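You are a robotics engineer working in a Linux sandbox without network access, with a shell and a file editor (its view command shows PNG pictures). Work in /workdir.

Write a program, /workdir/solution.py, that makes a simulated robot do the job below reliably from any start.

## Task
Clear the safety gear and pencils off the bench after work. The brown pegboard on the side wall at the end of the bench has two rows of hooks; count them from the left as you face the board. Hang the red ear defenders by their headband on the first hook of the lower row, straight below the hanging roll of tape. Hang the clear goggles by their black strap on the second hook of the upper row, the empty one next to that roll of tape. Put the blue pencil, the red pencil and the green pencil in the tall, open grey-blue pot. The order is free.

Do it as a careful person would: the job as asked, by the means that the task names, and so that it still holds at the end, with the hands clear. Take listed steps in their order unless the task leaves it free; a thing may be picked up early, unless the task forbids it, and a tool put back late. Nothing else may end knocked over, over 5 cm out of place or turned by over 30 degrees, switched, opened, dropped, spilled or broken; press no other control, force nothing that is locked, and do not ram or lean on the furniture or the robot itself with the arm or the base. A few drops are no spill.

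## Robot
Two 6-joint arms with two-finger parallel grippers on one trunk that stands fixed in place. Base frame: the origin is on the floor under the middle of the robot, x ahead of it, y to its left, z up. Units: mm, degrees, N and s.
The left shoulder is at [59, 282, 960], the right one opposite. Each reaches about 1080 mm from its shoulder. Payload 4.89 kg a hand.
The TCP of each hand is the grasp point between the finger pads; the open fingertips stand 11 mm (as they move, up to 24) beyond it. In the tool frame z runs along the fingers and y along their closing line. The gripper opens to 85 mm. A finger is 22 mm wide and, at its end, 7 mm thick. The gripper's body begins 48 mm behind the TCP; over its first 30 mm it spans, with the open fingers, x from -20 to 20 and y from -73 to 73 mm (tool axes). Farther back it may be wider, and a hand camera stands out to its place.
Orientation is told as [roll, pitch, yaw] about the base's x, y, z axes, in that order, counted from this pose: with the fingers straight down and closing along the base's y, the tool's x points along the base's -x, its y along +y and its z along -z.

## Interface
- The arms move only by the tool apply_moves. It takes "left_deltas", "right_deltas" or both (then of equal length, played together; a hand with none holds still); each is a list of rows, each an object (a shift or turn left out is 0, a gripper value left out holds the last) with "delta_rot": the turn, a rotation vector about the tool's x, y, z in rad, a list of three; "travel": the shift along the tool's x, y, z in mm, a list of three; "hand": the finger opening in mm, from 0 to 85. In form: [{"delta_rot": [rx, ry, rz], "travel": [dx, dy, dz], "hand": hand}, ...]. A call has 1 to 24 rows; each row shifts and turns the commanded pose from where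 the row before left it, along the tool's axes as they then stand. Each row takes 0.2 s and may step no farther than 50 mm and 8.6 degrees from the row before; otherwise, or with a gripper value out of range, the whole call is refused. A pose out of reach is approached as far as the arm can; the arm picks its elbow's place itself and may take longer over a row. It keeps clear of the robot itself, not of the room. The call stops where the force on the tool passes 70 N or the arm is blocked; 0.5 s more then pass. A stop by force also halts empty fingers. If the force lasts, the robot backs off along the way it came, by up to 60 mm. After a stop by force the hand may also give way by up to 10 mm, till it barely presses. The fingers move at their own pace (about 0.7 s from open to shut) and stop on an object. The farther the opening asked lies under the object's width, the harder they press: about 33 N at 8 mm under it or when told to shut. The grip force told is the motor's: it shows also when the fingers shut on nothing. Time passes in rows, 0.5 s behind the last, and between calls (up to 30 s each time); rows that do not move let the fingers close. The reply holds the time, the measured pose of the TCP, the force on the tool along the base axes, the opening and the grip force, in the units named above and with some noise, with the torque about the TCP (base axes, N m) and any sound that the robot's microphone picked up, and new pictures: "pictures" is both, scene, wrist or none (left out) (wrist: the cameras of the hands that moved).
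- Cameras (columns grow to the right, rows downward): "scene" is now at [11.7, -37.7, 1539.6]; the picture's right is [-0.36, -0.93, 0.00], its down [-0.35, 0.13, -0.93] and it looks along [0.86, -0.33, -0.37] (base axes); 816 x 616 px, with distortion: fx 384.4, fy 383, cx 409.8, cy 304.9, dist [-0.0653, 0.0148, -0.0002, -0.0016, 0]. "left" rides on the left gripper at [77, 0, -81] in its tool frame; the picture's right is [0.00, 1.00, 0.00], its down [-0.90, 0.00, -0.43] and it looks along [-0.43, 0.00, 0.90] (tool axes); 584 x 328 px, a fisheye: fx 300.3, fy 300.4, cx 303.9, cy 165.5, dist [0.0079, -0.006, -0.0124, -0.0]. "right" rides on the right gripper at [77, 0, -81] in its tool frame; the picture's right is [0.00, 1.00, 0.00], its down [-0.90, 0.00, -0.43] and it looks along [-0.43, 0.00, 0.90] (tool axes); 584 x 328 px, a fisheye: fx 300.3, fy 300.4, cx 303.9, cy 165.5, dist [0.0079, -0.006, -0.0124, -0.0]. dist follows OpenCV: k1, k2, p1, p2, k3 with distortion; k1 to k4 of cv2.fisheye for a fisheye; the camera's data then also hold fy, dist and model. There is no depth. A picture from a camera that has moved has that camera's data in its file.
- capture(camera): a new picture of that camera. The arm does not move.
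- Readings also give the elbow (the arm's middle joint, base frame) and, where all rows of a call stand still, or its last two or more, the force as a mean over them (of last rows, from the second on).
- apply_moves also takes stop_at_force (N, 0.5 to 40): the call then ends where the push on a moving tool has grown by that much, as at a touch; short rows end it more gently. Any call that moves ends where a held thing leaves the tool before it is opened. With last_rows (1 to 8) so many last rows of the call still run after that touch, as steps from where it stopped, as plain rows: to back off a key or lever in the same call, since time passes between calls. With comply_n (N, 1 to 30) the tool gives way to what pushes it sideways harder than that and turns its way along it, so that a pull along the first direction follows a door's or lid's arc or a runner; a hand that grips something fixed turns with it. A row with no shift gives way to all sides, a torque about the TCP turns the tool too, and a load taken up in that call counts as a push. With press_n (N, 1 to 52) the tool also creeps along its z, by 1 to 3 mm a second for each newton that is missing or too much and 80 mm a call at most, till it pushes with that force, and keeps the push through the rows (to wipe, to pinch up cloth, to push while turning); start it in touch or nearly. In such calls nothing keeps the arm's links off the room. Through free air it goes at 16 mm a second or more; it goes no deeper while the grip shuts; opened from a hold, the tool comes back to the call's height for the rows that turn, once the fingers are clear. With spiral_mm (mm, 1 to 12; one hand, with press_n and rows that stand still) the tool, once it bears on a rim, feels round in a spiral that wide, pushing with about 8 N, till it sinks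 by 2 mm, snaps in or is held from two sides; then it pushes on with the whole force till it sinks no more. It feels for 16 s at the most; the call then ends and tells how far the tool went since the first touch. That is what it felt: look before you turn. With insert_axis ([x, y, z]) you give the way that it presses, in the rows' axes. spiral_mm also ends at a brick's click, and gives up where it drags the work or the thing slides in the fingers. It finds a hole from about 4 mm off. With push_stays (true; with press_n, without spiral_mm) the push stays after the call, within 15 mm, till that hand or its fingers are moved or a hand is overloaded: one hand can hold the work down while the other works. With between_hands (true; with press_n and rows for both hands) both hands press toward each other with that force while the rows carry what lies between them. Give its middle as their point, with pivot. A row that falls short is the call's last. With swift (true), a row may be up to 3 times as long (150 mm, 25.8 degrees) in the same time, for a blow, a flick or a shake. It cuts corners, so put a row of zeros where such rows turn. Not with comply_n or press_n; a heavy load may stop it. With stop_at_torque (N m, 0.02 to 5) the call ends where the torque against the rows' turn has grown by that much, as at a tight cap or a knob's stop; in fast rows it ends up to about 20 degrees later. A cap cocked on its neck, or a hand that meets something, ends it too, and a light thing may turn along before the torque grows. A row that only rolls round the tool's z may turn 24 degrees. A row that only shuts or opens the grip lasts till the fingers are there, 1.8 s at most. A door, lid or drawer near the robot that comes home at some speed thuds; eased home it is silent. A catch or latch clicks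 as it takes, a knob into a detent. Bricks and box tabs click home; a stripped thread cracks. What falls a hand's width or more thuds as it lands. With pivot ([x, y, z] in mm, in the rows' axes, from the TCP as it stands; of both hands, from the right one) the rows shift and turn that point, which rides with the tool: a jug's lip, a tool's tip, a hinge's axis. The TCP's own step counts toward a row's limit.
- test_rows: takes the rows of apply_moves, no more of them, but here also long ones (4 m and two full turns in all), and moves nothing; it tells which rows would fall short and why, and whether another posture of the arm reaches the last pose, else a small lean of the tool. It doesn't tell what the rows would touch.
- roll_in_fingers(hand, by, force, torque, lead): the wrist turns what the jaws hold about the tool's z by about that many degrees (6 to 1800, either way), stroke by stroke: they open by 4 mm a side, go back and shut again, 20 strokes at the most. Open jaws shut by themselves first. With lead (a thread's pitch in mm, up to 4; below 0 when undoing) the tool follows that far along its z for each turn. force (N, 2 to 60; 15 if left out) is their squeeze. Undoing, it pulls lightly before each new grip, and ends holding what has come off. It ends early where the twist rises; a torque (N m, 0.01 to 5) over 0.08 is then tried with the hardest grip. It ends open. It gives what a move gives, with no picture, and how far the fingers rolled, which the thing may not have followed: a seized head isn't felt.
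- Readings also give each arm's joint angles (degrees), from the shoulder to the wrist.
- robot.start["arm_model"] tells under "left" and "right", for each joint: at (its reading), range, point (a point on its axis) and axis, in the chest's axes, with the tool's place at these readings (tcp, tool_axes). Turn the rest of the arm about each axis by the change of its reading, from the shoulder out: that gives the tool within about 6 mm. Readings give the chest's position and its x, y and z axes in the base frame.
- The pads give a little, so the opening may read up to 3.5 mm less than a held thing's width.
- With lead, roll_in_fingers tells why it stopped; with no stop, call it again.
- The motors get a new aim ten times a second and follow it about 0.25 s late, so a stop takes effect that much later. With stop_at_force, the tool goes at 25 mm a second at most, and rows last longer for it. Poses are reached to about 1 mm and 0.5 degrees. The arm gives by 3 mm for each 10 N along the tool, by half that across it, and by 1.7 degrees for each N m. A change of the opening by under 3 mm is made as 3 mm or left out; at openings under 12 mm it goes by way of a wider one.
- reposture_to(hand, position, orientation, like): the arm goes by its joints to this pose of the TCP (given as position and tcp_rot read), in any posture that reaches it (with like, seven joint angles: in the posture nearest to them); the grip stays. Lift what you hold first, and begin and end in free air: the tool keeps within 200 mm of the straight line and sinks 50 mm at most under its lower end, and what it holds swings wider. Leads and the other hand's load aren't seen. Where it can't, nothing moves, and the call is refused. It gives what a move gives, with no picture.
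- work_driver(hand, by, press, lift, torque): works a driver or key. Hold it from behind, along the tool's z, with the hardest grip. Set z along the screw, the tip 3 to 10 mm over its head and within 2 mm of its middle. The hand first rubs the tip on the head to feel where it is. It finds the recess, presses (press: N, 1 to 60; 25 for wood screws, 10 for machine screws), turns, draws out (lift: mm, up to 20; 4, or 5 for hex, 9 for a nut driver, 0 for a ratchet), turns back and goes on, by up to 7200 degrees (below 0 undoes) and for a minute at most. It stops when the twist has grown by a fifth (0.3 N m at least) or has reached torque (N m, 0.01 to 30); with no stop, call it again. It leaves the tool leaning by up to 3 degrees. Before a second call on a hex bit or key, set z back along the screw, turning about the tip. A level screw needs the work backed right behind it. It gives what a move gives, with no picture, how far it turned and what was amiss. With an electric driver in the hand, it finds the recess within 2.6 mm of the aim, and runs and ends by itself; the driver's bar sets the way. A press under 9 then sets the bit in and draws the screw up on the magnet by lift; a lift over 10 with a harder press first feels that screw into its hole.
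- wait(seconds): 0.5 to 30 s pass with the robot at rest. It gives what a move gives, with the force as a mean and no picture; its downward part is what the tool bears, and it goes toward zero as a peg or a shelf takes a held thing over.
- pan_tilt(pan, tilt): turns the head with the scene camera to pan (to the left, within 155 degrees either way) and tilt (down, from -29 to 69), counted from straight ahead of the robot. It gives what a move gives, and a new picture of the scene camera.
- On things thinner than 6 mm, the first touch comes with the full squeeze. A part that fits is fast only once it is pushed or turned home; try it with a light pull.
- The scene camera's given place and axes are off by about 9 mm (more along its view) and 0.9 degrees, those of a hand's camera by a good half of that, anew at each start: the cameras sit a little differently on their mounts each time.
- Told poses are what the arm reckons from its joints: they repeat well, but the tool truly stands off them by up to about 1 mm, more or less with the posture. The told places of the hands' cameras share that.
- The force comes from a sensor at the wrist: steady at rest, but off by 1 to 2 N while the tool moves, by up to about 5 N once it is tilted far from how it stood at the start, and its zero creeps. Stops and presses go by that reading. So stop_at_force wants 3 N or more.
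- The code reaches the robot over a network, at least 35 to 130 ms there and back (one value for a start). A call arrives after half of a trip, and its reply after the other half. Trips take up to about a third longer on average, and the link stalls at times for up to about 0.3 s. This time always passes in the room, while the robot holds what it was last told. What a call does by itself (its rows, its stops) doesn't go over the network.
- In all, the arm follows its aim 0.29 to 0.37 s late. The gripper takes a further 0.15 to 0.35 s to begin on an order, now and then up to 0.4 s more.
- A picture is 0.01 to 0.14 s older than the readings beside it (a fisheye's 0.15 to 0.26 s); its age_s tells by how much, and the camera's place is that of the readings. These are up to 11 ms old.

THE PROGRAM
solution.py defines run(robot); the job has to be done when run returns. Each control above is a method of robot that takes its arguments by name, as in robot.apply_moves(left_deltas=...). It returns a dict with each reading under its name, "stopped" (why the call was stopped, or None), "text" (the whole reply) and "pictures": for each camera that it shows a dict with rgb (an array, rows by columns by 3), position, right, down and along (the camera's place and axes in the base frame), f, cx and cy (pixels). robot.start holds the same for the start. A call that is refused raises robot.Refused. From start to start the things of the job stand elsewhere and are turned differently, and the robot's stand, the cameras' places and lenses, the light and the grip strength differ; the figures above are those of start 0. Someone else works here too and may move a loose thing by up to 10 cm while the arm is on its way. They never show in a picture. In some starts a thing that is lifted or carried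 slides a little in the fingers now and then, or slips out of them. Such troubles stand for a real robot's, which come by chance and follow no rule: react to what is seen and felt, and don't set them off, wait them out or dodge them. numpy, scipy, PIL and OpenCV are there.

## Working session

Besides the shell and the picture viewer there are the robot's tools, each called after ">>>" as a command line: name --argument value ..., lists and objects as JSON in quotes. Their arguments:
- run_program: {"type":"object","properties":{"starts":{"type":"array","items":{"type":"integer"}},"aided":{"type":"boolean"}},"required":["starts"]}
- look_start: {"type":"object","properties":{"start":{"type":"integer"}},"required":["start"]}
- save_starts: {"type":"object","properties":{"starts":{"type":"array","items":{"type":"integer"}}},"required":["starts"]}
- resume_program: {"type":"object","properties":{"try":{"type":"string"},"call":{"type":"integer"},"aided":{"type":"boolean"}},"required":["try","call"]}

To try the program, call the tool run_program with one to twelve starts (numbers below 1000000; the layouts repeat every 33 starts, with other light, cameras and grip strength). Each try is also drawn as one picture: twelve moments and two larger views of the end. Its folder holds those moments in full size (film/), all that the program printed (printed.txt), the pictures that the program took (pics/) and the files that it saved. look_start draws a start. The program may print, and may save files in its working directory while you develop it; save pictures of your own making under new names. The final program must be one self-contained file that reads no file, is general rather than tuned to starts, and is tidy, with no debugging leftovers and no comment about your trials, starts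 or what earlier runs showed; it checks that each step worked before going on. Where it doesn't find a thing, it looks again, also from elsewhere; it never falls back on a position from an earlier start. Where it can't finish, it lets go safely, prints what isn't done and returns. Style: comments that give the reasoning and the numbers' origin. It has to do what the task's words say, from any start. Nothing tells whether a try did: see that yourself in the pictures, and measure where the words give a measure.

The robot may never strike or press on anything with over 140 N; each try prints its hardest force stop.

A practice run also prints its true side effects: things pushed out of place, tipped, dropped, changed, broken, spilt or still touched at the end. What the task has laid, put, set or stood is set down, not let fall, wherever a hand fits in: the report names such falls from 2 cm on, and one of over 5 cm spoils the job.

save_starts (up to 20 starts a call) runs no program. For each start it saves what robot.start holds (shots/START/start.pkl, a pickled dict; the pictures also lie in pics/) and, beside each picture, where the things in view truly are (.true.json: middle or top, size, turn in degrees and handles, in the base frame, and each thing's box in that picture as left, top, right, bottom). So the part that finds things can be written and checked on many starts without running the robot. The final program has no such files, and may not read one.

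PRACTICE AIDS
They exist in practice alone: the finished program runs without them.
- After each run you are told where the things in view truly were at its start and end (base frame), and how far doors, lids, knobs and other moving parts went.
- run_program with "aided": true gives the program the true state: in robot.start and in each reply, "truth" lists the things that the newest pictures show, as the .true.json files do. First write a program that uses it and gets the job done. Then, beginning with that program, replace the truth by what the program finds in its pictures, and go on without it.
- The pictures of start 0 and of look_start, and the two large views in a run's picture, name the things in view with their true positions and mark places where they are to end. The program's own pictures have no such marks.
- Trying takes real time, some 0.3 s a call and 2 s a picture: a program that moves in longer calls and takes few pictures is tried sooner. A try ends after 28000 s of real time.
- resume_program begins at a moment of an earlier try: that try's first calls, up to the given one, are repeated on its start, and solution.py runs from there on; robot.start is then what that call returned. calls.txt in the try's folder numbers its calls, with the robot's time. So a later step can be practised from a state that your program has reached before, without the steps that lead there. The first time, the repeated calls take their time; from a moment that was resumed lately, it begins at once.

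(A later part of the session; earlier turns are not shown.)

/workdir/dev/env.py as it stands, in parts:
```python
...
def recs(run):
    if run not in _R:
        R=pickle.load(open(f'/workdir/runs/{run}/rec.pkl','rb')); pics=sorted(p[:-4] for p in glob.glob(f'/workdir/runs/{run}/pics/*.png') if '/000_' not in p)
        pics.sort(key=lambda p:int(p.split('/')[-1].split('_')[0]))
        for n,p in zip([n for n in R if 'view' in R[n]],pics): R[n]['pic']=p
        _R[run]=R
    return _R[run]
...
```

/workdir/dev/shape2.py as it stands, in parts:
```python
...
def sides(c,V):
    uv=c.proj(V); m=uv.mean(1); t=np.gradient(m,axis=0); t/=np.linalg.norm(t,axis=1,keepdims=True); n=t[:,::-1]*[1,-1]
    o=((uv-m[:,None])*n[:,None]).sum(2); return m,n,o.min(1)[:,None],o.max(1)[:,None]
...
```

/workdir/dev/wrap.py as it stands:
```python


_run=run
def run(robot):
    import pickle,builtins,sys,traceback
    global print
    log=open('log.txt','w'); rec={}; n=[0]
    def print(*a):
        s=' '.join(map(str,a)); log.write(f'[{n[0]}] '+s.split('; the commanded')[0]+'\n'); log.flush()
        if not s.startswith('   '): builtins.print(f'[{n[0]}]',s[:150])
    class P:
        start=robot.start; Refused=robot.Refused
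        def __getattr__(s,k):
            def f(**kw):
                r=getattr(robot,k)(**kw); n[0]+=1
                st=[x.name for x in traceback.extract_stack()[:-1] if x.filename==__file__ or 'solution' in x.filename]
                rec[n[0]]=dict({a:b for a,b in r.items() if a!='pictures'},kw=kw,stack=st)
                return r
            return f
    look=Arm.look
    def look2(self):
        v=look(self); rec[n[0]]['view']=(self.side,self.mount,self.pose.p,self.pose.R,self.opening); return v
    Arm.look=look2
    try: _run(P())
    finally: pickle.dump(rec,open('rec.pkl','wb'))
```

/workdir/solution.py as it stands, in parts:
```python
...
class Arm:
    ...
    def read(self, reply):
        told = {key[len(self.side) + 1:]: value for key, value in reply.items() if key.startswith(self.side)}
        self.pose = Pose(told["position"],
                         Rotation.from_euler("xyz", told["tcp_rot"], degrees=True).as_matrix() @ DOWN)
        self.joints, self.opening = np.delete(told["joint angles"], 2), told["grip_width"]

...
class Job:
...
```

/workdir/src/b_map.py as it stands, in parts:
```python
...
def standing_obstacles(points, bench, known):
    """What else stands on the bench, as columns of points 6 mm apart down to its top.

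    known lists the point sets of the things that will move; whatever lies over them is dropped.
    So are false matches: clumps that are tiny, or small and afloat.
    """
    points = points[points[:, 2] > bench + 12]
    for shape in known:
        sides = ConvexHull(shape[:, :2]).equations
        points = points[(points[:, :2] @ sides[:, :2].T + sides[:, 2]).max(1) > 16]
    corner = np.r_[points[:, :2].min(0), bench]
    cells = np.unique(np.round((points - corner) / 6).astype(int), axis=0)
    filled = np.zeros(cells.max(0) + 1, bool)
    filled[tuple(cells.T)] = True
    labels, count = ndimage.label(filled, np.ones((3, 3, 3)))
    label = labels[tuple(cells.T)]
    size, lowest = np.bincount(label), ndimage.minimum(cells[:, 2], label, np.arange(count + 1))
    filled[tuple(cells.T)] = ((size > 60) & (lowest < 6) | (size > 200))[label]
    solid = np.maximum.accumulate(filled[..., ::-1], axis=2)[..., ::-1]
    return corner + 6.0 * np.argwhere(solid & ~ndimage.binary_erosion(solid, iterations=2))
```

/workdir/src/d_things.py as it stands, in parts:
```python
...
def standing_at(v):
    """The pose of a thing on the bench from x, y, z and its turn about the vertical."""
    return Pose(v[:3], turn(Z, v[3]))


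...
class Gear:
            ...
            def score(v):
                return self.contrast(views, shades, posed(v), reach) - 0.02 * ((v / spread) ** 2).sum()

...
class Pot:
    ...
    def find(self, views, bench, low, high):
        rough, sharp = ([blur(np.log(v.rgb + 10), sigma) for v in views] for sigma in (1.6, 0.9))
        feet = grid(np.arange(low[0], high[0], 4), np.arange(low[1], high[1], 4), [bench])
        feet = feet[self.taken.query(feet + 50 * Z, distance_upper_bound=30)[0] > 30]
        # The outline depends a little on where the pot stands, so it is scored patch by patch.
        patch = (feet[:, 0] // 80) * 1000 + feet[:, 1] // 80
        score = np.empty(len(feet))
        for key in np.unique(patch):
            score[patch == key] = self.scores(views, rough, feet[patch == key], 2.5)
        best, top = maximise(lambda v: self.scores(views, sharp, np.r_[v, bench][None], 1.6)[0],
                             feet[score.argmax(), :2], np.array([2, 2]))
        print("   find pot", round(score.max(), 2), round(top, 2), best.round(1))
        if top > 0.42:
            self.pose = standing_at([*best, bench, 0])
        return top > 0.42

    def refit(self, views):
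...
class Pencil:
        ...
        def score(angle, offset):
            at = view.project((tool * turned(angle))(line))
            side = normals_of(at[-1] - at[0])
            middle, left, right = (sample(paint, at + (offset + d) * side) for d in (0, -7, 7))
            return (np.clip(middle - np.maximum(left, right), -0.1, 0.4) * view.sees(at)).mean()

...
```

```bash
cd /workdir && python - <<'EOF'
p='src/d_things.py'; s=open(p).read()
s=s.replace('''        if top > 0.42:
            self.pose = standing_at([*best, bench, 0])
        return top > 0.42
''','''        there = (score.max() + top) / 2 > 0.5    # the pot gives 0.55 to 0.85
        if there:
            self.pose = standing_at([*best, bench, 0])
        return there
''')
open(p,'w').write(s)
p='src/b_map.py'; s=open(p).read()
s=s.replace('''        points = points[(points[:, :2] @ sides[:, :2].T + sides[:, 2]).max(1) > 16]
''','''        beside = (points[:, :2] @ sides[:, :2].T + sides[:, 2]).max(1) > 16
        points = points[beside | (points[:, 2] > shape[:, 2].max() + 25)]
''').replace("whatever lies over them is dropped.","whatever lies on them is dropped.")
open(p,'w').write(s)
p='dev/wrap.py'; s=open(p).read()
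s=s.replace("    try: _run(P())\n","""    sv=Job.survey
    def sv2(self):
        sv(self); np.save('fixed.npy',self.room.fixed.astype(np.float32))
    Job.survey=sv2
    for cls,name in((Gear,'held_fit'),(Gear,'refit'),(Gear,'hangs_on'),(Pencil,'held_fit'),(Pencil,'refit')):
        def wrap(fn,name):
            def g(self,*a):
                pk=lambda x:(x.p,x.R) if isinstance(x,Pose) else (x.pose.p,x.pose.R) if isinstance(x,Hook) else None
                d=rec[n[0]].setdefault('fit',dict(name=self.name,fn=name,pose=pk(self.pose),args=[pk(x) for x in a]))
                r=fn(self,*a); d['out']=pk(r); d['after']=pk(self.pose); return r
            return g
        setattr(cls,name,wrap(getattr(cls,name),name))
    try: _run(P())
""")
open(p,'w').write(s)
EOF
cat src/*.py dev/wrap.py > solution.py
```

```text
(no output)
```

>>> run_program --starts '[14,20,30,2]' --aided true

```text
start 14: the program ran to its end; ended at 950 s after 323 calls; force stops 0; side effects: none; picture: runs/014_start14/film.png
truly, at the start (base frame, mm): ear defenders middle [694.0, -386.0, 891.0], turned -179.0 degrees; safety goggles middle [728.0, -164.0, 887.0], turned 5.0 degrees; top second tool board hook top [501.0, -778.0, 1656.0], turned -180.0 degrees; worn pencil middle [620.0, 50.0, 854.0], turned 90.0 degrees; blue brush pot middle [752.0, 37.0, 920.0], turned -103.0 degrees; worn pencil middle [670.0, 50.0, 854.0], turned 90.0 degrees; worn pencil middle [805.0, 203.0, 854.0], turned 73.0 degrees; porcelain mill jar middle [700.0, 404.0, 895.0], turned 90.0 degrees
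truly, at the end (base frame, mm): ear defenders middle [679.0, -764.0, 1369.0], turned -171.0 degrees; safety goggles middle [499.0, -763.0, 1579.0], turned -177.0 degrees; top second tool board hook top [501.0, -778.0, 1656.0], turned -180.0 degrees; worn pencil middle [763.0, 48.0, 937.0], turned -140.0 degrees; blue brush pot middle [752.0, 37.0, 920.0], turned -103.0 degrees; worn pencil middle [750.0, 24.0, 935.0], turned -35.0 degrees; worn pencil middle [754.0, 35.0, 932.0], turned 145.0 degrees; g clamp middle [429.0, -812.0, 1377.0], turned -9.0 degrees
truly, parts that move: three roll mill gap dial turns from 0 (shut) to 60 (open) degrees: 0 at the start, 0 to 0.4 on the way, 0.4 at the end; front jar roller turns from 0 (shut) to 360 (open) degrees: 0 at the start, 0 to 0 on the way, 0 at the end; jar mill speed dial turns from 0 (shut) to 120 (open) degrees: 0 at the start, 0 to 0 on the way, 0 at the end; feed roller of the mill turns from 0 (shut) to 360 (open) degrees: 0 at the start, 0 to 0 on the way, 0 at the end; back jar roller turns from 0 (shut) to 360 (open) degrees: 0 at the start, 0 to 0 on the way, 0 at the end; three roll mill run switch turns from -7 (shut) to 7 (open) degrees: -7 at the start, -7 to -7 on the way, -7 at the end; roller guard turns from 0 (shut) to 95 (open) degrees: -0 at the start, -0 to -0 on the way, -0 at the end; middle roller of the mill turns from 0 (shut) to 360 (open) degrees: -0 at the start, -0 to -0 on the way, -0 at the end
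[88] ear defenders: the hook is not felt under the loop
[135] ear defenders: the ear defenders is not where it was
[323] All done.

start 20: the program ran to its end; ended at 1261 s after 497 calls; force stops 0; side effects: none; picture: runs/014_start20/film.png
truly, at the start (base frame, mm): ear defenders middle [700.0, -370.0, 891.0], turned 90.0 degrees; safety goggles middle [736.0, -181.0, 887.0], turned -98.0 degrees; top second tool board hook top [501.0, -778.0, 1656.0], turned -180.0 degrees; worn pencil middle [597.0, 39.0, 854.0], turned 91.0 degrees; blue brush pot middle [780.0, 0.0, 920.0], turned 90.0 degrees; worn pencil middle [733.0, 131.0, 854.0], turned 131.0 degrees; worn pencil middle [819.0, 208.0, 854.0], turned 96.0 degrees; porcelain mill jar middle [700.0, 404.0, 895.0], turned 90.0 degrees
truly, at the end (base frame, mm): ear defenders middle [676.0, -764.0, 1369.0], turned -171.0 degrees; safety goggles middle [500.0, -759.0, 1579.0], turned -173.0 degrees; top second tool board hook top [501.0, -778.0, 1656.0], turned -180.0 degrees; worn pencil middle [796.0, 12.0, 939.0], turned -151.0 degrees; blue brush pot middle [780.0, 0.0, 920.0], turned 90.0 degrees; worn pencil middle [779.0, -8.0, 934.0], turned -43.0 degrees; worn pencil middle [785.0, 1.0, 931.0], turned 138.0 degrees; g clamp middle [429.0, -812.0, 1377.0], turned -9.0 degrees
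truly, parts that move: three roll mill gap dial turns from 0 (shut) to 60 (open) degrees: 0 at the start, 0 to 0 on the way, 0 at the end; front jar roller turns from 0 (shut) to 360 (open) degrees: 0 at the start, 0 to 0 on the way, 0 at the end; feed roller of the mill turns from 0 (shut) to 360 (open) degrees: 0 at the start, 0 to 0 on the way, 0 at the end; back jar roller turns from 0 (shut) to 360 (open) degrees: 0 at the start, 0 to 0 on the way, 0 at the end; three roll mill run switch turns from -7 (shut) to 7 (open) degrees: -7 at the start, -7 to -7 on the way, -7 at the end; roller guard turns from 0 (shut) to 95 (open) degrees: -0 at the start, -0 to -0 on the way, -0 at the end; middle roller of the mill turns from 0 (shut) to 360 (open) degrees: -0 at the start, -0 to -0 on the way, -0 at the end; sieve shaker start button slides from 0 (shut) to 4 (open) mm: -0 at the start, -0 to -0 on the way, -0 at the end
[272] green pencil: the pot is not seen
[334] green pencil: the green pencil cannot be found on the bench
[387] green pencil: the green pencil cannot be found on the bench
[440] green pencil: the green pencil cannot be found on the bench
[493] green pencil: the green pencil cannot be found on the bench
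[497] Not done: green pencil

start 30: the program ran to its end; ended at 1549 s after 666 calls; force stops 0; side effects: none; picture: runs/014_start30/film.png
truly, at the start (base frame, mm): ear defenders middle [700.0, -470.0, 891.0], turned 90.0 degrees; bottom left tool board hook top [678.0, -878.0, 1453.0], turned -180.0 degrees; safety goggles middle [710.0, -280.0, 887.0], turned 90.0 degrees; top second tool board hook top [501.0, -878.0, 1656.0], turned -180.0 degrees; worn pencil middle [729.0, 136.0, 854.0], turned -105.0 degrees; blue brush pot middle [780.0, -109.0, 920.0], turned 18.0 degrees; worn pencil middle [621.0, 20.0, 854.0], turned -81.0 degrees; worn pencil middle [812.0, 216.0, 854.0], turned -78.0 degrees; porcelain mill jar middle [700.0, 304.0, 895.0], turned 90.0 degrees; open ended tube middle [679.0, 430.0, 862.0], turned 0.0 degrees
truly, at the end (base frame, mm): ear defenders middle [678.0, -863.0, 1369.0], turned -173.0 degrees; safety goggles middle [501.0, -865.0, 1579.0], turned -180.0 degrees; top second tool board hook top [501.0, -878.0, 1656.0], turned -180.0 degrees; worn pencil middle [794.0, -107.0, 935.0], turned -52.0 degrees; blue brush pot middle [780.0, -109.0, 920.0], turned 18.0 degrees; worn pencil middle [792.0, -118.0, 936.0], turned 117.0 degrees; worn pencil middle [812.0, 216.0, 854.0], turned -78.0 degrees
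truly, parts that move: jar mill speed dial turns from 0 (shut) to 120 (open) degrees: 0 at the start, 0 to 0 on the way, 0 at the end; front jar roller turns from 0 (shut) to 360 (open) degrees: 0 at the start, 0 to 0 on the way, 0 at the end; three roll mill gap dial turns from 0 (shut) to 60 (open) degrees: 0 at the start, 0 to 0 on the way, 0 at the end; back jar roller turns from 0 (shut) to 360 (open) degrees: 0 at the start, 0 to 0 on the way, 0 at the end; sieve shaker start button slides from 0 (shut) to 4 (open) mm: -0 at the start, -0 to -0 on the way, -0 at the end; feed roller of the mill turns from 0 (shut) to 360 (open) degrees: 0 at the start, 0 to 0 on the way, 0 at the end; roller guard turns from 0 (shut) to 95 (open) degrees: -0 at the start, -0 to -0 on the way, -0 at the end; sieve shaker timer dial turns from 0 (shut) to 60 (open) degrees: 0 at the start, 0 to 0 on the way, 0 at the end
[150] red pencil: the left arm finds too few places to look from
[212] red pencil: the red pencil cannot be found on the bench
[265] red pencil: the red pencil cannot be found on the bench
[318] red pencil: the red pencil cannot be found on the bench
[371] red pencil: the red pencil cannot be found on the bench
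[400] blue pencil: the left arm finds too few places to look from
[462] blue pencil: the blue pencil cannot be found on the bench
[515] blue pencil: the blue pencil cannot be found on the bench
[568] blue pencil: the blue pencil cannot be found on the bench
[621] blue pencil: the blue pencil cannot be found on the bench
[623] green pencil: no clear way to the green pencil
[633] green pencil: no clear way to the green pencil
[643] green pencil: no clear way to the green pencil
[653] green pencil: no clear way to the green pencil
[663] green pencil: no clear way to the green pencil
[666] Not done: blue pencil, red pencil, green pencil

start 2: the program ran to its end; ended at 2073 s after 867 calls; force stops 0; side effects: none; picture: runs/014_start2/film.png
truly, at the start (base frame, mm): ear defenders middle [700.0, -370.0, 891.0], turned 90.0 degrees; safety goggles middle [638.0, -187.0, 887.0], turned 15.0 degrees; top second tool board hook top [501.0, -778.0, 1656.0], turned -180.0 degrees; worn pencil middle [734.0, 183.0, 854.0], turned 179.0 degrees; blue brush pot middle [803.0, 22.0, 920.0], turned 90.0 degrees; worn pencil middle [700.0, 41.0, 854.0], turned -97.0 degrees; worn pencil middle [668.0, 242.0, 854.0], turned 166.0 degrees; porcelain mill jar middle [700.0, 404.0, 895.0], turned 90.0 degrees
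truly, at the end (base frame, mm): ear defenders middle [679.0, -764.0, 1369.0], turned -171.0 degrees; safety goggles middle [501.0, -765.0, 1579.0], turned -179.0 degrees; top second tool board hook top [501.0, -778.0, 1656.0], turned -180.0 degrees; worn pencil middle [734.0, 180.0, 854.0], turned 178.0 degrees; blue brush pot middle [803.0, 22.0, 920.0], turned 90.0 degrees; worn pencil middle [822.0, 22.0, 937.0], turned 136.0 degrees; worn pencil middle [821.0, 14.0, 938.0], turned 129.0 degrees; g clamp middle [429.0, -812.0, 1377.0], turned -9.0 degrees
truly, parts that move: three roll mill gap dial turns from 0 (shut) to 60 (open) degrees: 0 at the start, 0 to 0 on the way, 0 at the end; front jar roller turns from 0 (shut) to 360 (open) degrees: 0 at the start, 0 to 0 on the way, 0 at the end; feed roller of the mill turns from 0 (shut) to 360 (open) degrees: 0 at the start, 0 to 0 on the way, 0 at the end; back jar roller turns from 0 (shut) to 360 (open) degrees: 0 at the start, 0 to 0 on the way, 0 at the end; three roll mill run switch turns from -7 (shut) to 7 (open) degrees: -7 at the start, -7 to -7 on the way, -7 at the end; roller guard turns from 0 (shut) to 95 (open) degrees: -0 at the start, -0 to -0 on the way, -0 at the end; middle roller of the mill turns from 0 (shut) to 360 (open) degrees: -0 at the start, -0 to -0 on the way, -0 at the end; sieve shaker start button slides from 0 (shut) to 4 (open) mm: -0 at the start, -0 to -0 on the way, -0 at the end
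[76] ear defenders: no clear way to the hook
[96] ear defenders: the ear defenders is not where it was
[190] green pencil: the left arm finds too few places to look from
[252] green pencil: no clear way to the green pencil
[313] green pencil: no clear way to the green pencil
[374] green pencil: no clear way to the green pencil
[435] green pencil: no clear way to the green pencil
[448] red pencil: the left arm was stopped: stopped in row 10 (left hand): the held thing left the tool; the commanded pose is now the measured one
[489] red pencil: the pot is not seen
[551] red pencil: no clear way to the red pencil
[612] red pencil: no clear way to the red pencil
[673] red pencil: no clear way to the red pencil
[697] blue pencil: the pot is not seen
[737] blue pencil: the pot is not seen
[777] blue pencil: the pot is not seen
[817] blue pencil: the pot is not seen
[857] blue pencil: the pot is not seen
[867] Not done: blue pencil, red pencil, green pencil
```

```bash
cd /workdir; for r in 14 2; do echo == $r; grep -v "in pot\|aligned" runs/014_start$r/log.txt | sed 's/stopped: stopped in/stop/; s/the force on the tool changed by as much as was asked/force/' | head -62 | cut -c1-110; done
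```

```text
== 14
[38]    bench 849.4 579
[38]    find ear defenders 0.95 0.49 True
[38]    find goggles 0.53 0.79 True
[38]    find pot 0.69 0.66 [750.2  40.1]
[38]    find blue pencil 0.29 620.0 39.0 90
[38]    find red pencil 0.29 668.0 41.0 90
[38]    find green pencil 0.28 800.0 197.0 72
[55]    hook ear defenders 0.34 [ 675.6 -824.7 1444.9] 5 [ 678.5 -830.4 1445.1]
[65]    hook goggles 0.45 [ 500.5 -829.6 1649.5] 4 [ 499.8 -830.6 1650.4]
[70]    refit ear defenders 0.44 [0.6 2.9]
[72]    refit ear defenders 0.4 [0.8 0.3]
[74]    reach ear defenders right [-0.4 -0.4  0. ] [-24. -46.  29.] 30
[75]    width 10.4
[77]    held ear defenders 0.62 [9.6 5. ]
[83]    held ear defenders 0.64 [2.9 2.3]
[85]    held ear defenders 0.61 [0.8 0.7]
[87]    held ear defenders 0.57 [3.2 3.8]
[88]    stop row 6 (right hand): force
[88]    borne True 19.3 12 [-0.4  3.8  0. ]
[88] ear defenders: the hook is not felt under the loop
[99]    stop row 3 (right hand): force
[111]    find ear defenders 0.97 0.44 True
[128]    hook ear defenders 0.35 [ 678.8 -827.8 1445.8] 5 [ 678.9 -831.1 1445.5]
[133]    refit ear defenders 0.41 [4.3 1.2]
[135]    refit ear defenders 0.03 [10.2  1.6]
[135] ear defenders: the ear defenders is not where it was
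[148]    find ear defenders 0.93 0.4 True
[153]    refit ear defenders 0.37 [4.8 0.8]
[155]    refit ear defenders 0.36 [0.5 1. ]
[157]    reach ear defenders right [ 0.4  0.1 -0.1] [-24. -46.  29.] 30
[158]    width 10.4
[160]    held ear defenders 0.58 [9.1 4.4]
[166]    held ear defenders 0.65 [2.1 1.9]
[168]    held ear defenders 0.6 [2.4 1.4]
[170]    held ear defenders 0.6 [2.5 1.9]
[172]    stop row 7 (right hand): force
[172]    borne True 3.6 12 [-0.9  2.3  0. ]
[180]    hangs ear defenders 0.75
[184]    refit goggles 0.75 [4.5 1.3]
[186]    refit goggles 0.73 [0.4 0.2]
[188]    reach goggles right [-0.9 -0.4  0.4] [-23. -64.  29.] 30
[189]    width 5.5
[191]    held goggles 0.69 [0.6 1. ]
[195]    held goggles 0.71 [1.6 1.8]
[197]    held goggles 0.64 [2.8 1.9]
[199]    held goggles 0.65 [2.2 1.7]
[201]    stop row 10 (right hand): force
[201]    borne True 0.3 0 [-0.6  0.4  0. ]
[208]    hangs goggles 0.8
[216]    stop row 9 (right hand): force
[217]    reach blue pencil right [-0.3 -0.3  0.2] [13.  0. 21.] 22
[218]    width 8.5
[222]    find pot 0.55 0.51 [750.4  39.8]
[226]    find pot 0.58 0.54 [748.7  38.7]
[226]    held blue pencil 0.4 [0. 0.]
[229]    stop row 15 (right hand): force
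[229]    felt True [-22.8  -8.1   7.2] 50.0
[238]    find pot 0.76 0.66 [749.4  37.6]
[248]    stop row 8 (left hand): force
[249]    reach red pencil left [ 0.6 -0.   1. ] [148.  -0.  21.] 22
[250]    width 8.5
[254]    find pot 0.94 0.89 [747.   33.7]
== 2
[38]    bench 850.4 585
[38]    find ear defenders 0.94 0.46 True
[38]    find goggles 0.49 0.79 True
[38]    find pot 0.66 0.64 [800.5  17.6]
[38]    find blue pencil 0.29 746.0 177.0 0
[38]    find red pencil 0.29 698.0 43.0 84
[38]    find green pencil 0.29 680.0 233.0 165
[55]    hook ear defenders 0.35 [ 678.2 -827.  1447.8] 5 [ 679.6 -832.5 1448.9]
[65]    hook goggles 0.5 [ 499.7 -828.7 1651.6] 4 [ 499.1 -828.6 1652.8]
[69]    refit ear defenders 0.38 [2.1 0.1]
[71]    refit ear defenders 0.27 [2.1 3. ]
[73]    reach ear defenders right [ 0.5 -0.2 -0.1] [-38.  52.  31.] 30
[74]    width 11.6
[76]    held ear defenders 0.42 [28.  27.1]
[76] ear defenders: no clear way to the hook
[80]    stop row 21 (right hand): force
[91]    find ear defenders 0.92 0.47 True
[94]    refit ear defenders 0.38 [2.2 1. ]
[96]    refit ear defenders 0.06 [8.4 1.2]
[96] ear defenders: the ear defenders is not where it was
[108]    find ear defenders 0.9 0.45 True
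[111]    refit ear defenders 0.43 [2.3 1.1]
[113]    refit ear defenders 0.32 [0.9 0.4]
[115]    reach ear defenders right [ 0.5 -0.2 -0.1] [-24. -46.  29.] 30
[116]    width 10.4
[118]    held ear defenders 0.6 [6.2 4.7]
[122]    held ear defenders 0.65 [4.6 4.8]
[124]    held ear defenders 0.63 [0.5 0.1]
[126]    held ear defenders 0.59 [0.4 0.4]
[128]    stop row 8 (right hand): force
[128]    borne True 1.8 12 [0.2 0.3 0. ]
[136]    hangs ear defenders 0.75
[140]    refit goggles 0.64 [3.4 1.7]
[142]    refit goggles 0.64 [1.6 0.9]
[144]    reach goggles right [-0.4  0.4  0.2] [-23. -64.  29.] 30
[145]    width 6.0
[147]    held goggles 0.57 [2.7 0.7]
[151]    held goggles 0.69 [2.1 1.4]
[153]    held goggles 0.65 [0.7 0.5]
[155]    held goggles 0.6 [1.  1.4]
[157]    stop row 9 (right hand): force
[157]    borne True 0.9 0 [1.2 0.5 0. ]
[164]    hangs goggles 0.79
[172]    stop row 8 (left hand): force
[173]    reach green pencil left [-0.1 -0.8 -0.6] [13.  0. 21.] 22
[174]    width 8.3
[177]    find pot 0.85 0.82 [801.6  19.3]
[180]    find pot 0.91 0.87 [802.1  19.8]
[180]    held green pencil 0.4 [-10.   3.]
[183]    stop row 15 (left hand): force
[183]    felt True [-3.6 22.8  6.5] -50.0
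[190] green pencil: the left arm finds too few places to look from
[201]    find green pencil 0.12 910.8921291200701 492.1538860112382 0
[215]    find green pencil 0.04 548.0 61.0 90
[230]    find green pencil 0.12 986.0 491.0 0
[241]    find green pencil 0.05 880.0 -109.0 96
[252]    find green pencil 0.21 910.0 -133.0 123
[252] green pencil: no clear way to the green pencil
[264]    find green pencil 0.05 1020.0161369832568 91.62932789251892 15
[276]    find green pencil 0.04 546.0 61.0 90
[291]    find green pencil 0.12 980.0 491.0 0
[302]    find green pencil 0.05 880.0 -109.0 96
```

```bash
cd /workdir && cat > dev/tr.py <<'EOF'
exec(open('/workdir/dev/env.py').read())
run,name=sys.argv[1:3]; a,b=map(int,sys.argv[3:5]); R=recs(run); side=sys.argv[5] if len(sys.argv)>5 else 'right'
for n in range(a,b+1):
    r=R[n]; t=[(x['centre'],x['yaw'],x.get('tilt')) for x in r.get('truth',[]) if name in x['name']] if 'view' in r else ''
    print(n,'>'.join(x for x in r['stack'][3:-1] if x not in('play','follow','f','look2','<genexpr>','clear_away'))[-32:],np.round(r[side+'_position']).astype(int),r[side+'_grip_width'],r[side+'_wrist_force'],'STOP' if r['stopped'] else '',t)
EOF
python dev/tr.py 014_start14 ear 64 98 | cut -c1-170
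```

```text
64 hang>find_hooks>views>looks [ 450 -654 1696] 84.7 [-1.3, 0.3, 1.2]  
65 hang>find_hooks>views>looks>look [ 450 -654 1696] 84.7 [-1.3, 0.3, 1.4]  [([694.0, -386.0, 891.0], -179.0, 0)]
66 hang>pick>reach>grip [ 450 -654 1696] 30.3 [-1.2, 0.4, 1.3]  
67 hang>pick>reach>travel [ 600 -650 1473] 30.3 [-1.7, 0.2, 1.6]  
68 hang>pick>reach>travel [ 665 -575 1234] 30.3 [-1.2, 0.0, 1.3]  
69 hang>pick>reach>travel [ 631 -460 1017] 30.3 [-0.8, 0.1, 0.3]  
70 hang>pick>reach>look [ 631 -460 1017] 30.3 [-0.7, 0.3, 0.2]  [([694.0, -386.0, 891.0], -179.0, 0)]
71 hang>pick>reach [ 641 -453  932] 30.3 [-0.7, 0.1, 0.4]  
72 hang>pick>reach>look [ 641 -453  932] 30.3 [-0.7, 0.0, 0.3]  [([694.0, -386.0, 891.0], -179.0, 0)]
73 hang>pick>reach [ 646 -449  887] 30.3 [-0.7, 0.2, 0.4]  
74 hang>pick>reach [ 647 -450  878] 30.3 [-0.8, 0.0, 0.3]  
75 hang>pick>grip [ 648 -450  878] 10.4 [-1.0, -0.1, 0.0]  
76 hang>pick [ 647 -450  968] 10.4 [-0.8, 0.4, -2.1]  
77 hang>look [ 647 -450  968] 10.4 [-1.0, 0.3, -2.3]  [([697.0, -391.0, 981.0], 177.0, 0)]
78 hang>travel [ 653 -453 1114] 10.4 [-1.0, 0.4, -1.6]  
79 hang>travel [ 618 -447 1278] 10.4 [-1.6, 0.2, -0.9]  
80 hang>travel [ 633 -508 1385] 10.4 [-1.8, 0.6, -0.5]  
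81 hang>travel [ 638 -601 1451] 10.4 [-2.1, 0.5, -0.5]  
82 hang>travel [ 628 -627 1468] 10.4 [-2.1, 0.8, -0.5]  
83 hang>look [ 628 -627 1468] 10.4 [-1.9, 0.7, -0.6]  [([663.0, -602.0, 1403.0], -154.0, 94)]
84 hang [ 627 -693 1467] 10.4 [-2.0, 0.6, -0.9]  
85 hang>look [ 627 -693 1467] 10.4 [-1.8, 0.6, -1.1]  [([668.0, -677.0, 1403.0], -167.0, 95)]
86 hang [ 627 -764 1468] 10.4 [-1.5, 0.3, -1.4]  
87 hang>look [ 627 -765 1468] 10.4 [-1.5, 0.4, -1.5]  [([669.0, -750.0, 1403.0], -170.0, 95)]
88 hang [ 627 -764 1450] 10.4 [-1.2, 0.0, -0.5] STOP 
89 recover [ 627 -764 1451] 10.4 [-1.6, 0.3, -1.2]  
90 recover>back_off [ 627 -765 1476] 10.4 [-1.3, 0.1, -1.5]  
91 recover>back_off [ 628 -634 1476] 10.4 [-2.2, 0.2, -0.5]  
92 recover [ 628 -634 1476] 10.4 [-2.2, 0.3, -0.6]  
93 recover>travel [ 644 -546 1351] 10.4 [-1.8, 0.3, -0.3]  
94 recover>travel [ 598 -448 1205] 10.4 [-1.8, 0.2, -0.6]  
95 recover>travel [ 637 -452 1094] 10.4 [-1.4, 0.5, -0.8]  
96 recover>travel [ 649 -451  996] 10.4 [-1.4, 0.4, -1.3]  
97 recover>travel [ 647 -450  968] 10.4 [-0.9, 0.3, -1.6]  
98 recover [ 648 -448  882] 10.4 [-0.8, 0.4, -1.5]  
```

```bash
cd /workdir && ls && wc -l src/*.py dev/*.py && cat src/a_base.py src/b_map.py
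```

```text
dev
pics
runs
shots
solution.py
src
start0
tab.py
   265 src/a_base.py
    80 src/b_map.py
   116 src/c_board.py
   433 src/d_things.py
   108 src/e_arm.py
    78 src/f_room.py
   422 src/g_job.py
    37 dev/ba.py
    34 dev/cam.py
    93 dev/collect.py
    66 dev/core0.py
    50 dev/env.py
    44 dev/fing.py
    42 dev/plan.py
    31 dev/shape.py
    37 dev/shape2.py
    10 dev/sheet.py
    44 dev/st.py
    15 dev/t1.py
    25 dev/t10.py
    11 dev/t11.py
     4 dev/t12.py
    25 dev/t13.py
    16 dev/t14.py
    12 dev/t15.py
     8 dev/t16.py
    23 dev/t17.py
    20 dev/t18.py
    16 dev/t19.py
     8 dev/t2.py
    11 dev/t20.py
    37 dev/t3.py
    21 dev/t4.py
     9 dev/t5.py
    22 dev/t6.py
    21 dev/t7.py
    11 dev/t8.py
    10 dev/t9.py
     5 dev/tr.py
    37 dev/wrap.py
    40 dev/x1.py
    33 dev/x2.py
    10 dev/x3.py
    13 dev/x4.py
  2453 total
"""Hang the ear defenders and the goggles on the pegboard; stand three pencils in the pot.

Plan: calibrate both hand cameras on their own fingertips, map the bench by stereo, find the two
hooks, then pick and place one thing at a time. Each thing is found again just before it is
gripped, each placing is felt and then looked at, and what failed is tried again.
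Units: mm, degrees and N, in the base frame unless said otherwise.
"""
import itertools

import cv2
import numpy as np
from scipy import ndimage
from scipy.optimize import minimize
from scipy.spatial import ConvexHull, cKDTree
from scipy.spatial.transform import Rotation

X, Y, Z = np.eye(3)


class Failed(Exception):
    """A step did not work; the text tells which."""


# ---------------------------------------------------------------- geometry

def unit(v):
    v = np.asarray(v, float)
    return v / np.linalg.norm(v, axis=-1, keepdims=True)


def turn(axis, degrees):
    return cv2.Rodrigues(unit(axis) * np.radians(degrees))[0]


def heading(azimuth, elevation=0.0):
    a, e = np.radians([azimuth, elevation])
    return np.array([np.cos(a) * np.cos(e), np.sin(a) * np.cos(e), np.sin(e)])


def axes_from(z, x):
    """Right-handed axes (columns) with this z, and their x as near to the given x as can be."""
    z = unit(z)
    x = unit(x - z * (x @ z))
    return np.column_stack([x, np.cross(z, x), z])


def grid(*ranges):
    return np.stack(np.meshgrid(*ranges, indexing="ij"), -1).reshape(-1, len(ranges)).astype(float)


def maximise(score, start, steps):
    """Local search from start; steps give the scale of each variable."""
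    start = np.asarray(start, float)
    simplex = np.vstack([np.zeros(len(start)), np.eye(len(start))])
    found = minimize(lambda v: -score(start + v * steps), simplex[0], method="Nelder-Mead",
                     options=dict(initial_simplex=simplex, xatol=0.03, fatol=1e-4))
    return start + found.x * steps, -found.fun


class Pose:
    """A place p and axes R (columns). pose(points) maps from its frame; a * b chains two."""

    def __init__(self, p, R):
        self.p, self.R = np.asarray(p, float), np.asarray(R, float)

    def __call__(self, points):
        return np.asarray(points, float) @ self.R.T + self.p

    def __mul__(self, other):
        return Pose(self(other.p), self.R @ other.R)

    def inverse(self):
        return Pose(-self.R.T @ self.p, self.R.T)

    def shifted(self, by):
        return Pose(self.p + by, self.R)

    def backed(self, by):
        """Drawn back along its own z."""
        return self.shifted(-by * self.R[:, 2])

    def nudged(self, change):
        """Shifted along, then turned about, its own axes: six numbers."""
        return self * Pose(change[:3], cv2.Rodrigues(np.radians(change[3:]))[0])

    def gap(self, other):
        """Distance and angle to another pose."""
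        cosine = (np.trace(self.R.T @ other.R) - 1) / 2
        return np.linalg.norm(self.p - other.p), np.degrees(np.arccos(np.clip(cosine, -1, 1)))

    def toward(self, other, share):
        swing = Rotation.from_matrix(self.R.T @ other.R).as_rotvec()
        return Pose(self.p + share * (other.p - self.p), self.R @ cv2.Rodrigues(swing * share)[0])


DOWN = np.diag([-1.0, 1.0, -1.0])    # tool axes at roll = pitch = yaw = 0
# The hand camera in the tool frame (robot's data); its axes are the picture's right, down, along.
HAND_CAMERA = Pose([77, 0, -81], axes_from([-0.43, 0, 0.90], Y))


def aim_camera(eye, along, top):
    """The tool pose that puts its camera at eye, looking along, the picture's top toward top."""
    return Pose(eye, axes_from(along, np.cross(along, top))) * HAND_CAMERA.inverse()


# ---------------------------------------------------------------- gripper shape

PAD_HALF = 11.0    # a finger is 22 mm wide


def tip_reach(opening):
    """The fingertips swing on an arc: 11 mm beyond the TCP when open, 24 mm when shut."""
    return 24.0 - 13.0 * (max(opening - 10.0, 0.0) / 75.0) ** 2


def finger_boxes(opening):
    """Boxes (low corner, high corner; tool frame) round pad, finger back and links of each side."""
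    inner, tip = opening / 2, tip_reach(opening)
    boxes = [((-PAD_HALF, inner, tip - 38), (PAD_HALF, inner + 8, tip)),
             ((-8, inner, tip - 38), (8, inner + 15, tip - 10)),
             ((-15, inner, -48), (15, inner + 28, tip - 38)),
             ((-20, 0, -78), (20, 63 + opening / 8.5, -48))]
    boxes = np.array(boxes, float)
    return np.vstack([boxes, boxes * [1, -1, 1]])


# Behind the palm, from pictures: the round wrist (three boxes), a housing and the camera's stalk.
WRIST_BOXES = np.array([((-39, -20, -242), (39, 20, -78)), ((-20, -39, -242), (20, 39, -78)),
                        ((-31, -31, -242), (31, 31, -78)), ((-62, -18, -115), (-30, 18, -78)),
                        ((35, -16, -116), (100, 16, -72))], float)


def hand_boxes(opening):
    return np.vstack([finger_boxes(opening), WRIST_BOXES])


def box_corners(boxes):
    """The eight corners of each box, in one list."""
    low, high = np.reshape(boxes, (-1, 2, 1, 3)).swapaxes(0, 1)
    return (low + (high - low) * grid([0, 1], [0, 1], [0, 1])).reshape(-1, 3)


def hand_gap(points, tool, opening, far=40.0):
    """The least distance, up to far, from the points to the hand; below 0 if one is inside it."""
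    boxes, local = hand_boxes(opening), tool.inverse()(points)
    local = local[((local > boxes.min((0, 1)) - far) & (local < boxes.max((0, 1)) + far)).all(1)]
    beyond = np.abs(local[:, None] - boxes.mean(1)) - np.ptp(boxes, axis=1) / 2
    return (np.linalg.norm(np.maximum(beyond, 0), axis=2) + np.minimum(beyond.max(2), 0)).min(initial=far)


# ---------------------------------------------------------------- cameras

class View:
    """A picture with its camera. mount corrects the told place; tool and opening mask the fingers."""

    def __init__(self, picture, mount=np.zeros(6), tool=None, opening=None):
        self.rgb = np.asarray(picture["rgb"], np.float32)
        axes = np.column_stack([picture["right"], picture["down"], picture["along"]])
        self.told = Pose(picture["position"], Rotation.from_matrix(axes).as_matrix())
        self.pose, self.tool = self.told.nudged(mount), tool
        self.K = np.array([[picture["f"], 0, picture["cx"]], [0, picture["fy"], picture["cy"]],
                           [0, 0, 1.0]])
        self.dist, self.fisheye = np.asarray(picture["dist"], float), picture["model"] == "fisheye"
        # Log brightness: its differences do not depend on the exposure.
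        self.shade = np.log(self.rgb.max(2) + 10)
        self.open = np.ones(self.shade.shape, np.uint8)
        if self.fisheye:    # the lens's image circle ends a little over one focal length out
            self.open[:] = 0
            cv2.circle(self.open, (int(picture["cx"]), int(picture["cy"])), int(picture["f"]), 1, -1)
        if tool is not None:
            for box in finger_boxes(opening):
                self.hide(tool(box_corners(box)))

    def hide(self, corners):
        """Marks what a convex body covers, and 3 px round it, as not to be used."""
        hull = cv2.convexHull(np.round(self.project(corners)).astype(np.int32))
        cv2.fillConvexPoly(self.open, hull, 0)
        cv2.polylines(self.open, [hull], True, 0, 6)

    def project(self, points, pose=None):
        pose, d = pose or self.pose, self.dist
        x, y, z = np.moveaxis((points - pose.p) @ pose.R, -1, 0)
        if self.fisheye:
            r = np.hypot(x, y) + 1e-9
            t = np.minimum(np.arctan2(r, z), 1.4)
            t2 = t * t
            k = t * (1 + t2 * (d[0] + t2 * (d[1] + t2 * (d[2] + t2 * d[3])))) / r
            x, y = x * k, y * k
        else:
            x, y = x / np.maximum(z, 1), y / np.maximum(z, 1)
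            r2 = x * x + y * y
            k = 1 + r2 * (d[0] + r2 * (d[1] + r2 * d[4]))
            x, y = (x * k + 2 * d[2] * x * y + d[3] * (r2 + 2 * x * x),
                    y * k + 2 * d[3] * x * y + d[2] * (r2 + 2 * y * y))
        return np.stack([self.K[0, 0] * x + self.K[0, 2], self.K[1, 1] * y + self.K[1, 2]], -1)

    def rays(self, pixels):
        undistort = cv2.fisheye.undistortPoints if self.fisheye else cv2.undistortPoints
        flat = undistort(np.asarray(pixels, float).reshape(-1, 1, 2), self.K, self.dist)[:, 0]
        return unit(np.column_stack([flat, np.ones(len(flat))]) @ self.pose.R.T)

    def on_plane(self, pixels, point, normal):
        rays = self.rays(pixels)
        return self.pose.p + rays * ((point - self.pose.p) @ normal / (rays @ normal))[:, None]

    def sees(self, pixels):
        return sample(self.open, pixels, cv2.BORDER_CONSTANT) > 0


def sample(image, pixels, border=cv2.BORDER_REPLICATE):
    """The image at pixel places of any shape (laid out in rows, as cv2.remap wants them)."""
    shape, count = pixels.shape[:-1], pixels[..., 0].size
    rows = np.zeros((-(-count // 256) * 256, 2), np.float32)
    rows[:count] = pixels.reshape(-1, 2)
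    values = cv2.remap(image, rows.reshape(-1, 256, 2), None, cv2.INTER_LINEAR, borderMode=border)
    return values.reshape((-1,) + image.shape[2:])[:count].reshape(shape + image.shape[2:])


def blur(image, sigma):
    return cv2.GaussianBlur(image, (0, 0), sigma)


def normals_of(tangents):
    return unit(tangents + 1e-9)[..., ::-1] * [1, -1]


# Straight pieces of one fully open finger's outline as its camera sees it (tool frame): the pad's
# end, its far edge, the finger's back, the tip and the knuckle.
FINGER_EDGES = np.array([[(8, 42.6, 11.3), (-6, 42.6, 11.3)], [(-10.2, 42.6, 4), (-10.2, 42.6, -23)],
                         [(6.5, 57, -2), (6.5, 57, -19)], [(11, 46, 10), (11, 43, 10)],
                         [(13.5, 52, -28), (13.5, 55, -30)]])


def calibrate(views):
    """How a hand camera sits off its told place, from the dark open fingers against the room.

    Shift and roll are found. What is left, about 0.5 degrees of tilt, is then nil at the
    fingertips and 1 mm at twice their distance.
    """
    view = views[0]
    shade = np.log(np.mean([v.rgb.mean(2) for v in views], 0) + 10)
    share = np.linspace(0, 1, 6)[:, None, None]
    ends = [(FINGER_EDGES[:, 0] * (1 - s) + FINGER_EDGES[:, 1] * s).reshape(-1, 3)
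            for s in (share, share + 0.01)]
    points, ahead = (np.vstack([e, e * [1, -1, 1]]) for e in ends)
    inside = view.tool(np.sign(points) * [0, 45, 0] - 12 * Z)
    points, pixels = view.tool(points), view.project(view.tool(points))
    out = normals_of(view.project(view.tool(ahead)) - pixels)
    out *= np.sign(((pixels - view.project(inside)) * out).sum(1))[:, None]

    def contrast(image, at, reach):
        return np.tanh(2 * (sample(image, at + reach * out) - sample(image, at - reach * out))).mean(-1)

    # Three times the stated error: 12 mm across the view, more along it.
    shifts = grid(np.arange(-12, 13), np.arange(-12, 13), np.arange(-20, 21, 2))
    rough = contrast(blur(shade, 1.5), view.project(points - (shifts @ view.told.R.T)[:, None]), 2.5)
    sharp = blur(shade, 0.8)

    def mount(v):
        return np.r_[v[:3], 0, 0, v[3]]

    best, _ = maximise(lambda v: contrast(sharp, view.project(points, view.told.nudged(mount(v))), 1.0),
                       np.r_[shifts[rough.argmax()], 0], np.array([0.7, 0.7, 1.5, 0.5]))
    return mount(best)


# ---------------------------------------------------------------- stereo map of the bench

def stereo_points(views):
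    """3-D points on edges and texture, from views that differ only by shifts across their axis.

    All are redrawn as pinhole pictures with the same axes; a depth is then a plain shift between
    two of them, and the depth at which the neighbours match best is taken.
    """
    R, focal, (width, height) = views[0].pose.R, 290.0, (600, 370)
    rows, cols = np.mgrid[:height, :width]
    centre = np.array([width / 2, height / 2 + 10])
    rays = np.dstack([(cols - centre[0]) / focal, (rows - centre[1]) / focal, np.ones(rows.shape)]) @ R.T
    window, flat = (7, 7), []
    for view in views:
        pixels = view.project(view.pose.p + rays)
        image = blur(sample(np.log(view.rgb.mean(2) + 20), pixels), 0.8)
        image -= blur(image, 3)
        # Contrast is levelled, down to a floor of 2 % that keeps the grain from matching.
        image /= np.sqrt(cv2.blur(image * image, window) + 0.02 ** 2)
        flat.append(image * cv2.erode(view.sees(pixels).astype(np.uint8), np.ones((5, 5))))
    energy = [np.sqrt(cv2.blur(image * image, window) + 0.03) for image in flat]
    nearness = np.linspace(1 / 800, 1 / 330, 100)    # about a pixel a step at the longest baseline
    clouds = []
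    for ref, view in enumerate(views):
        offsets = [(view.pose.p - other.pose.p) @ R for other in views]
        neighbours = np.argsort(np.linalg.norm(offsets, axis=1))[1:5]
        match = np.empty((len(nearness), height, width), np.float32)
        for k, near in enumerate(nearness):
            scores = []
            for i in neighbours:
                warp = np.column_stack([np.eye(2), -focal * near * offsets[i][:2]])
                image = cv2.warpAffine(flat[i], warp, (width, height))
                scale = cv2.warpAffine(energy[i], warp, (width, height), borderValue=1)
                scores.append(cv2.blur(flat[ref] * image, window) / (scale * energy[ref]))
            # The worst neighbour is left out: the point may be hidden from it.
            mean = (sum(scores) - np.minimum.reduce(scores)) / (len(scores) - 1)
            match[k] = 0.7 * mean + 0.3 * cv2.blur(mean, (15, 15))
        best, top = match.argmax(0), match.max(0)
        inner = np.clip(best, 1, len(nearness) - 2)
        before, after = match[inner - 1, rows, cols], match[inner + 1, rows, cols]
        fine = inner + np.clip((after - before) / (2 * (2 * top - before - after) + 1e-6), -1, 1)
        match[np.abs(np.arange(len(nearness))[:, None, None] - best) <= 4] = -1
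        sure = (top > 0.42) & (top - match.max(0) > 0.06) & (np.abs(flat[ref]) > 0.4) & (best == inner)
        depth = 1 / np.interp(fine[sure], np.arange(len(nearness)), nearness)
        clouds.append(view.pose.p + rays[sure] * depth[:, None])
    # A point counts when two more views have found points of their own within 5 mm of it.
    trees = [cKDTree(cloud) for cloud in clouds]
    return np.vstack([cloud[sum(tree.query(cloud, k=2, distance_upper_bound=5)[0][:, 1] < 5
                                for tree in trees) >= 3] for cloud in clouds])


def bench_height(points):
    """Stains, pencils and the bench's own edge make its top the commonest height."""
    counts, edges = np.histogram(points[:, 2], np.arange(600, 1100, 1.0))
    level = edges[ndimage.gaussian_filter1d(counts.astype(float), 2).argmax()] + 0.5
    return float(np.median(points[np.abs(points[:, 2] - level) < 4, 2]))


def standing_obstacles(points, bench, known):
    """What else stands on the bench, as columns of points 6 mm apart down to its top.

    known lists the point sets of the things that will move; whatever lies on them is dropped.
    So are false matches: clumps that are tiny, or small and afloat.
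    """
    points = points[points[:, 2] > bench + 12]
    for shape in known:
        sides = ConvexHull(shape[:, :2]).equations
        beside = (points[:, :2] @ sides[:, :2].T + sides[:, 2]).max(1) > 16
        points = points[beside | (points[:, 2] > shape[:, 2].max() + 25)]
    corner = np.r_[points[:, :2].min(0), bench]
    cells = np.unique(np.round((points - corner) / 6).astype(int), axis=0)
    filled = np.zeros(cells.max(0) + 1, bool)
    filled[tuple(cells.T)] = True
    labels, count = ndimage.label(filled, np.ones((3, 3, 3)))
    label = labels[tuple(cells.T)]
    size, lowest = np.bincount(label), ndimage.minimum(cells[:, 2], label, np.arange(count + 1))
    filled[tuple(cells.T)] = ((size > 60) & (lowest < 6) | (size > 200))[label]
    solid = np.maximum.accumulate(filled[..., ::-1], axis=2)[..., ::-1]
    return corner + 6.0 * np.argwhere(solid & ~ndimage.binary_erosion(solid, iterations=2))
```

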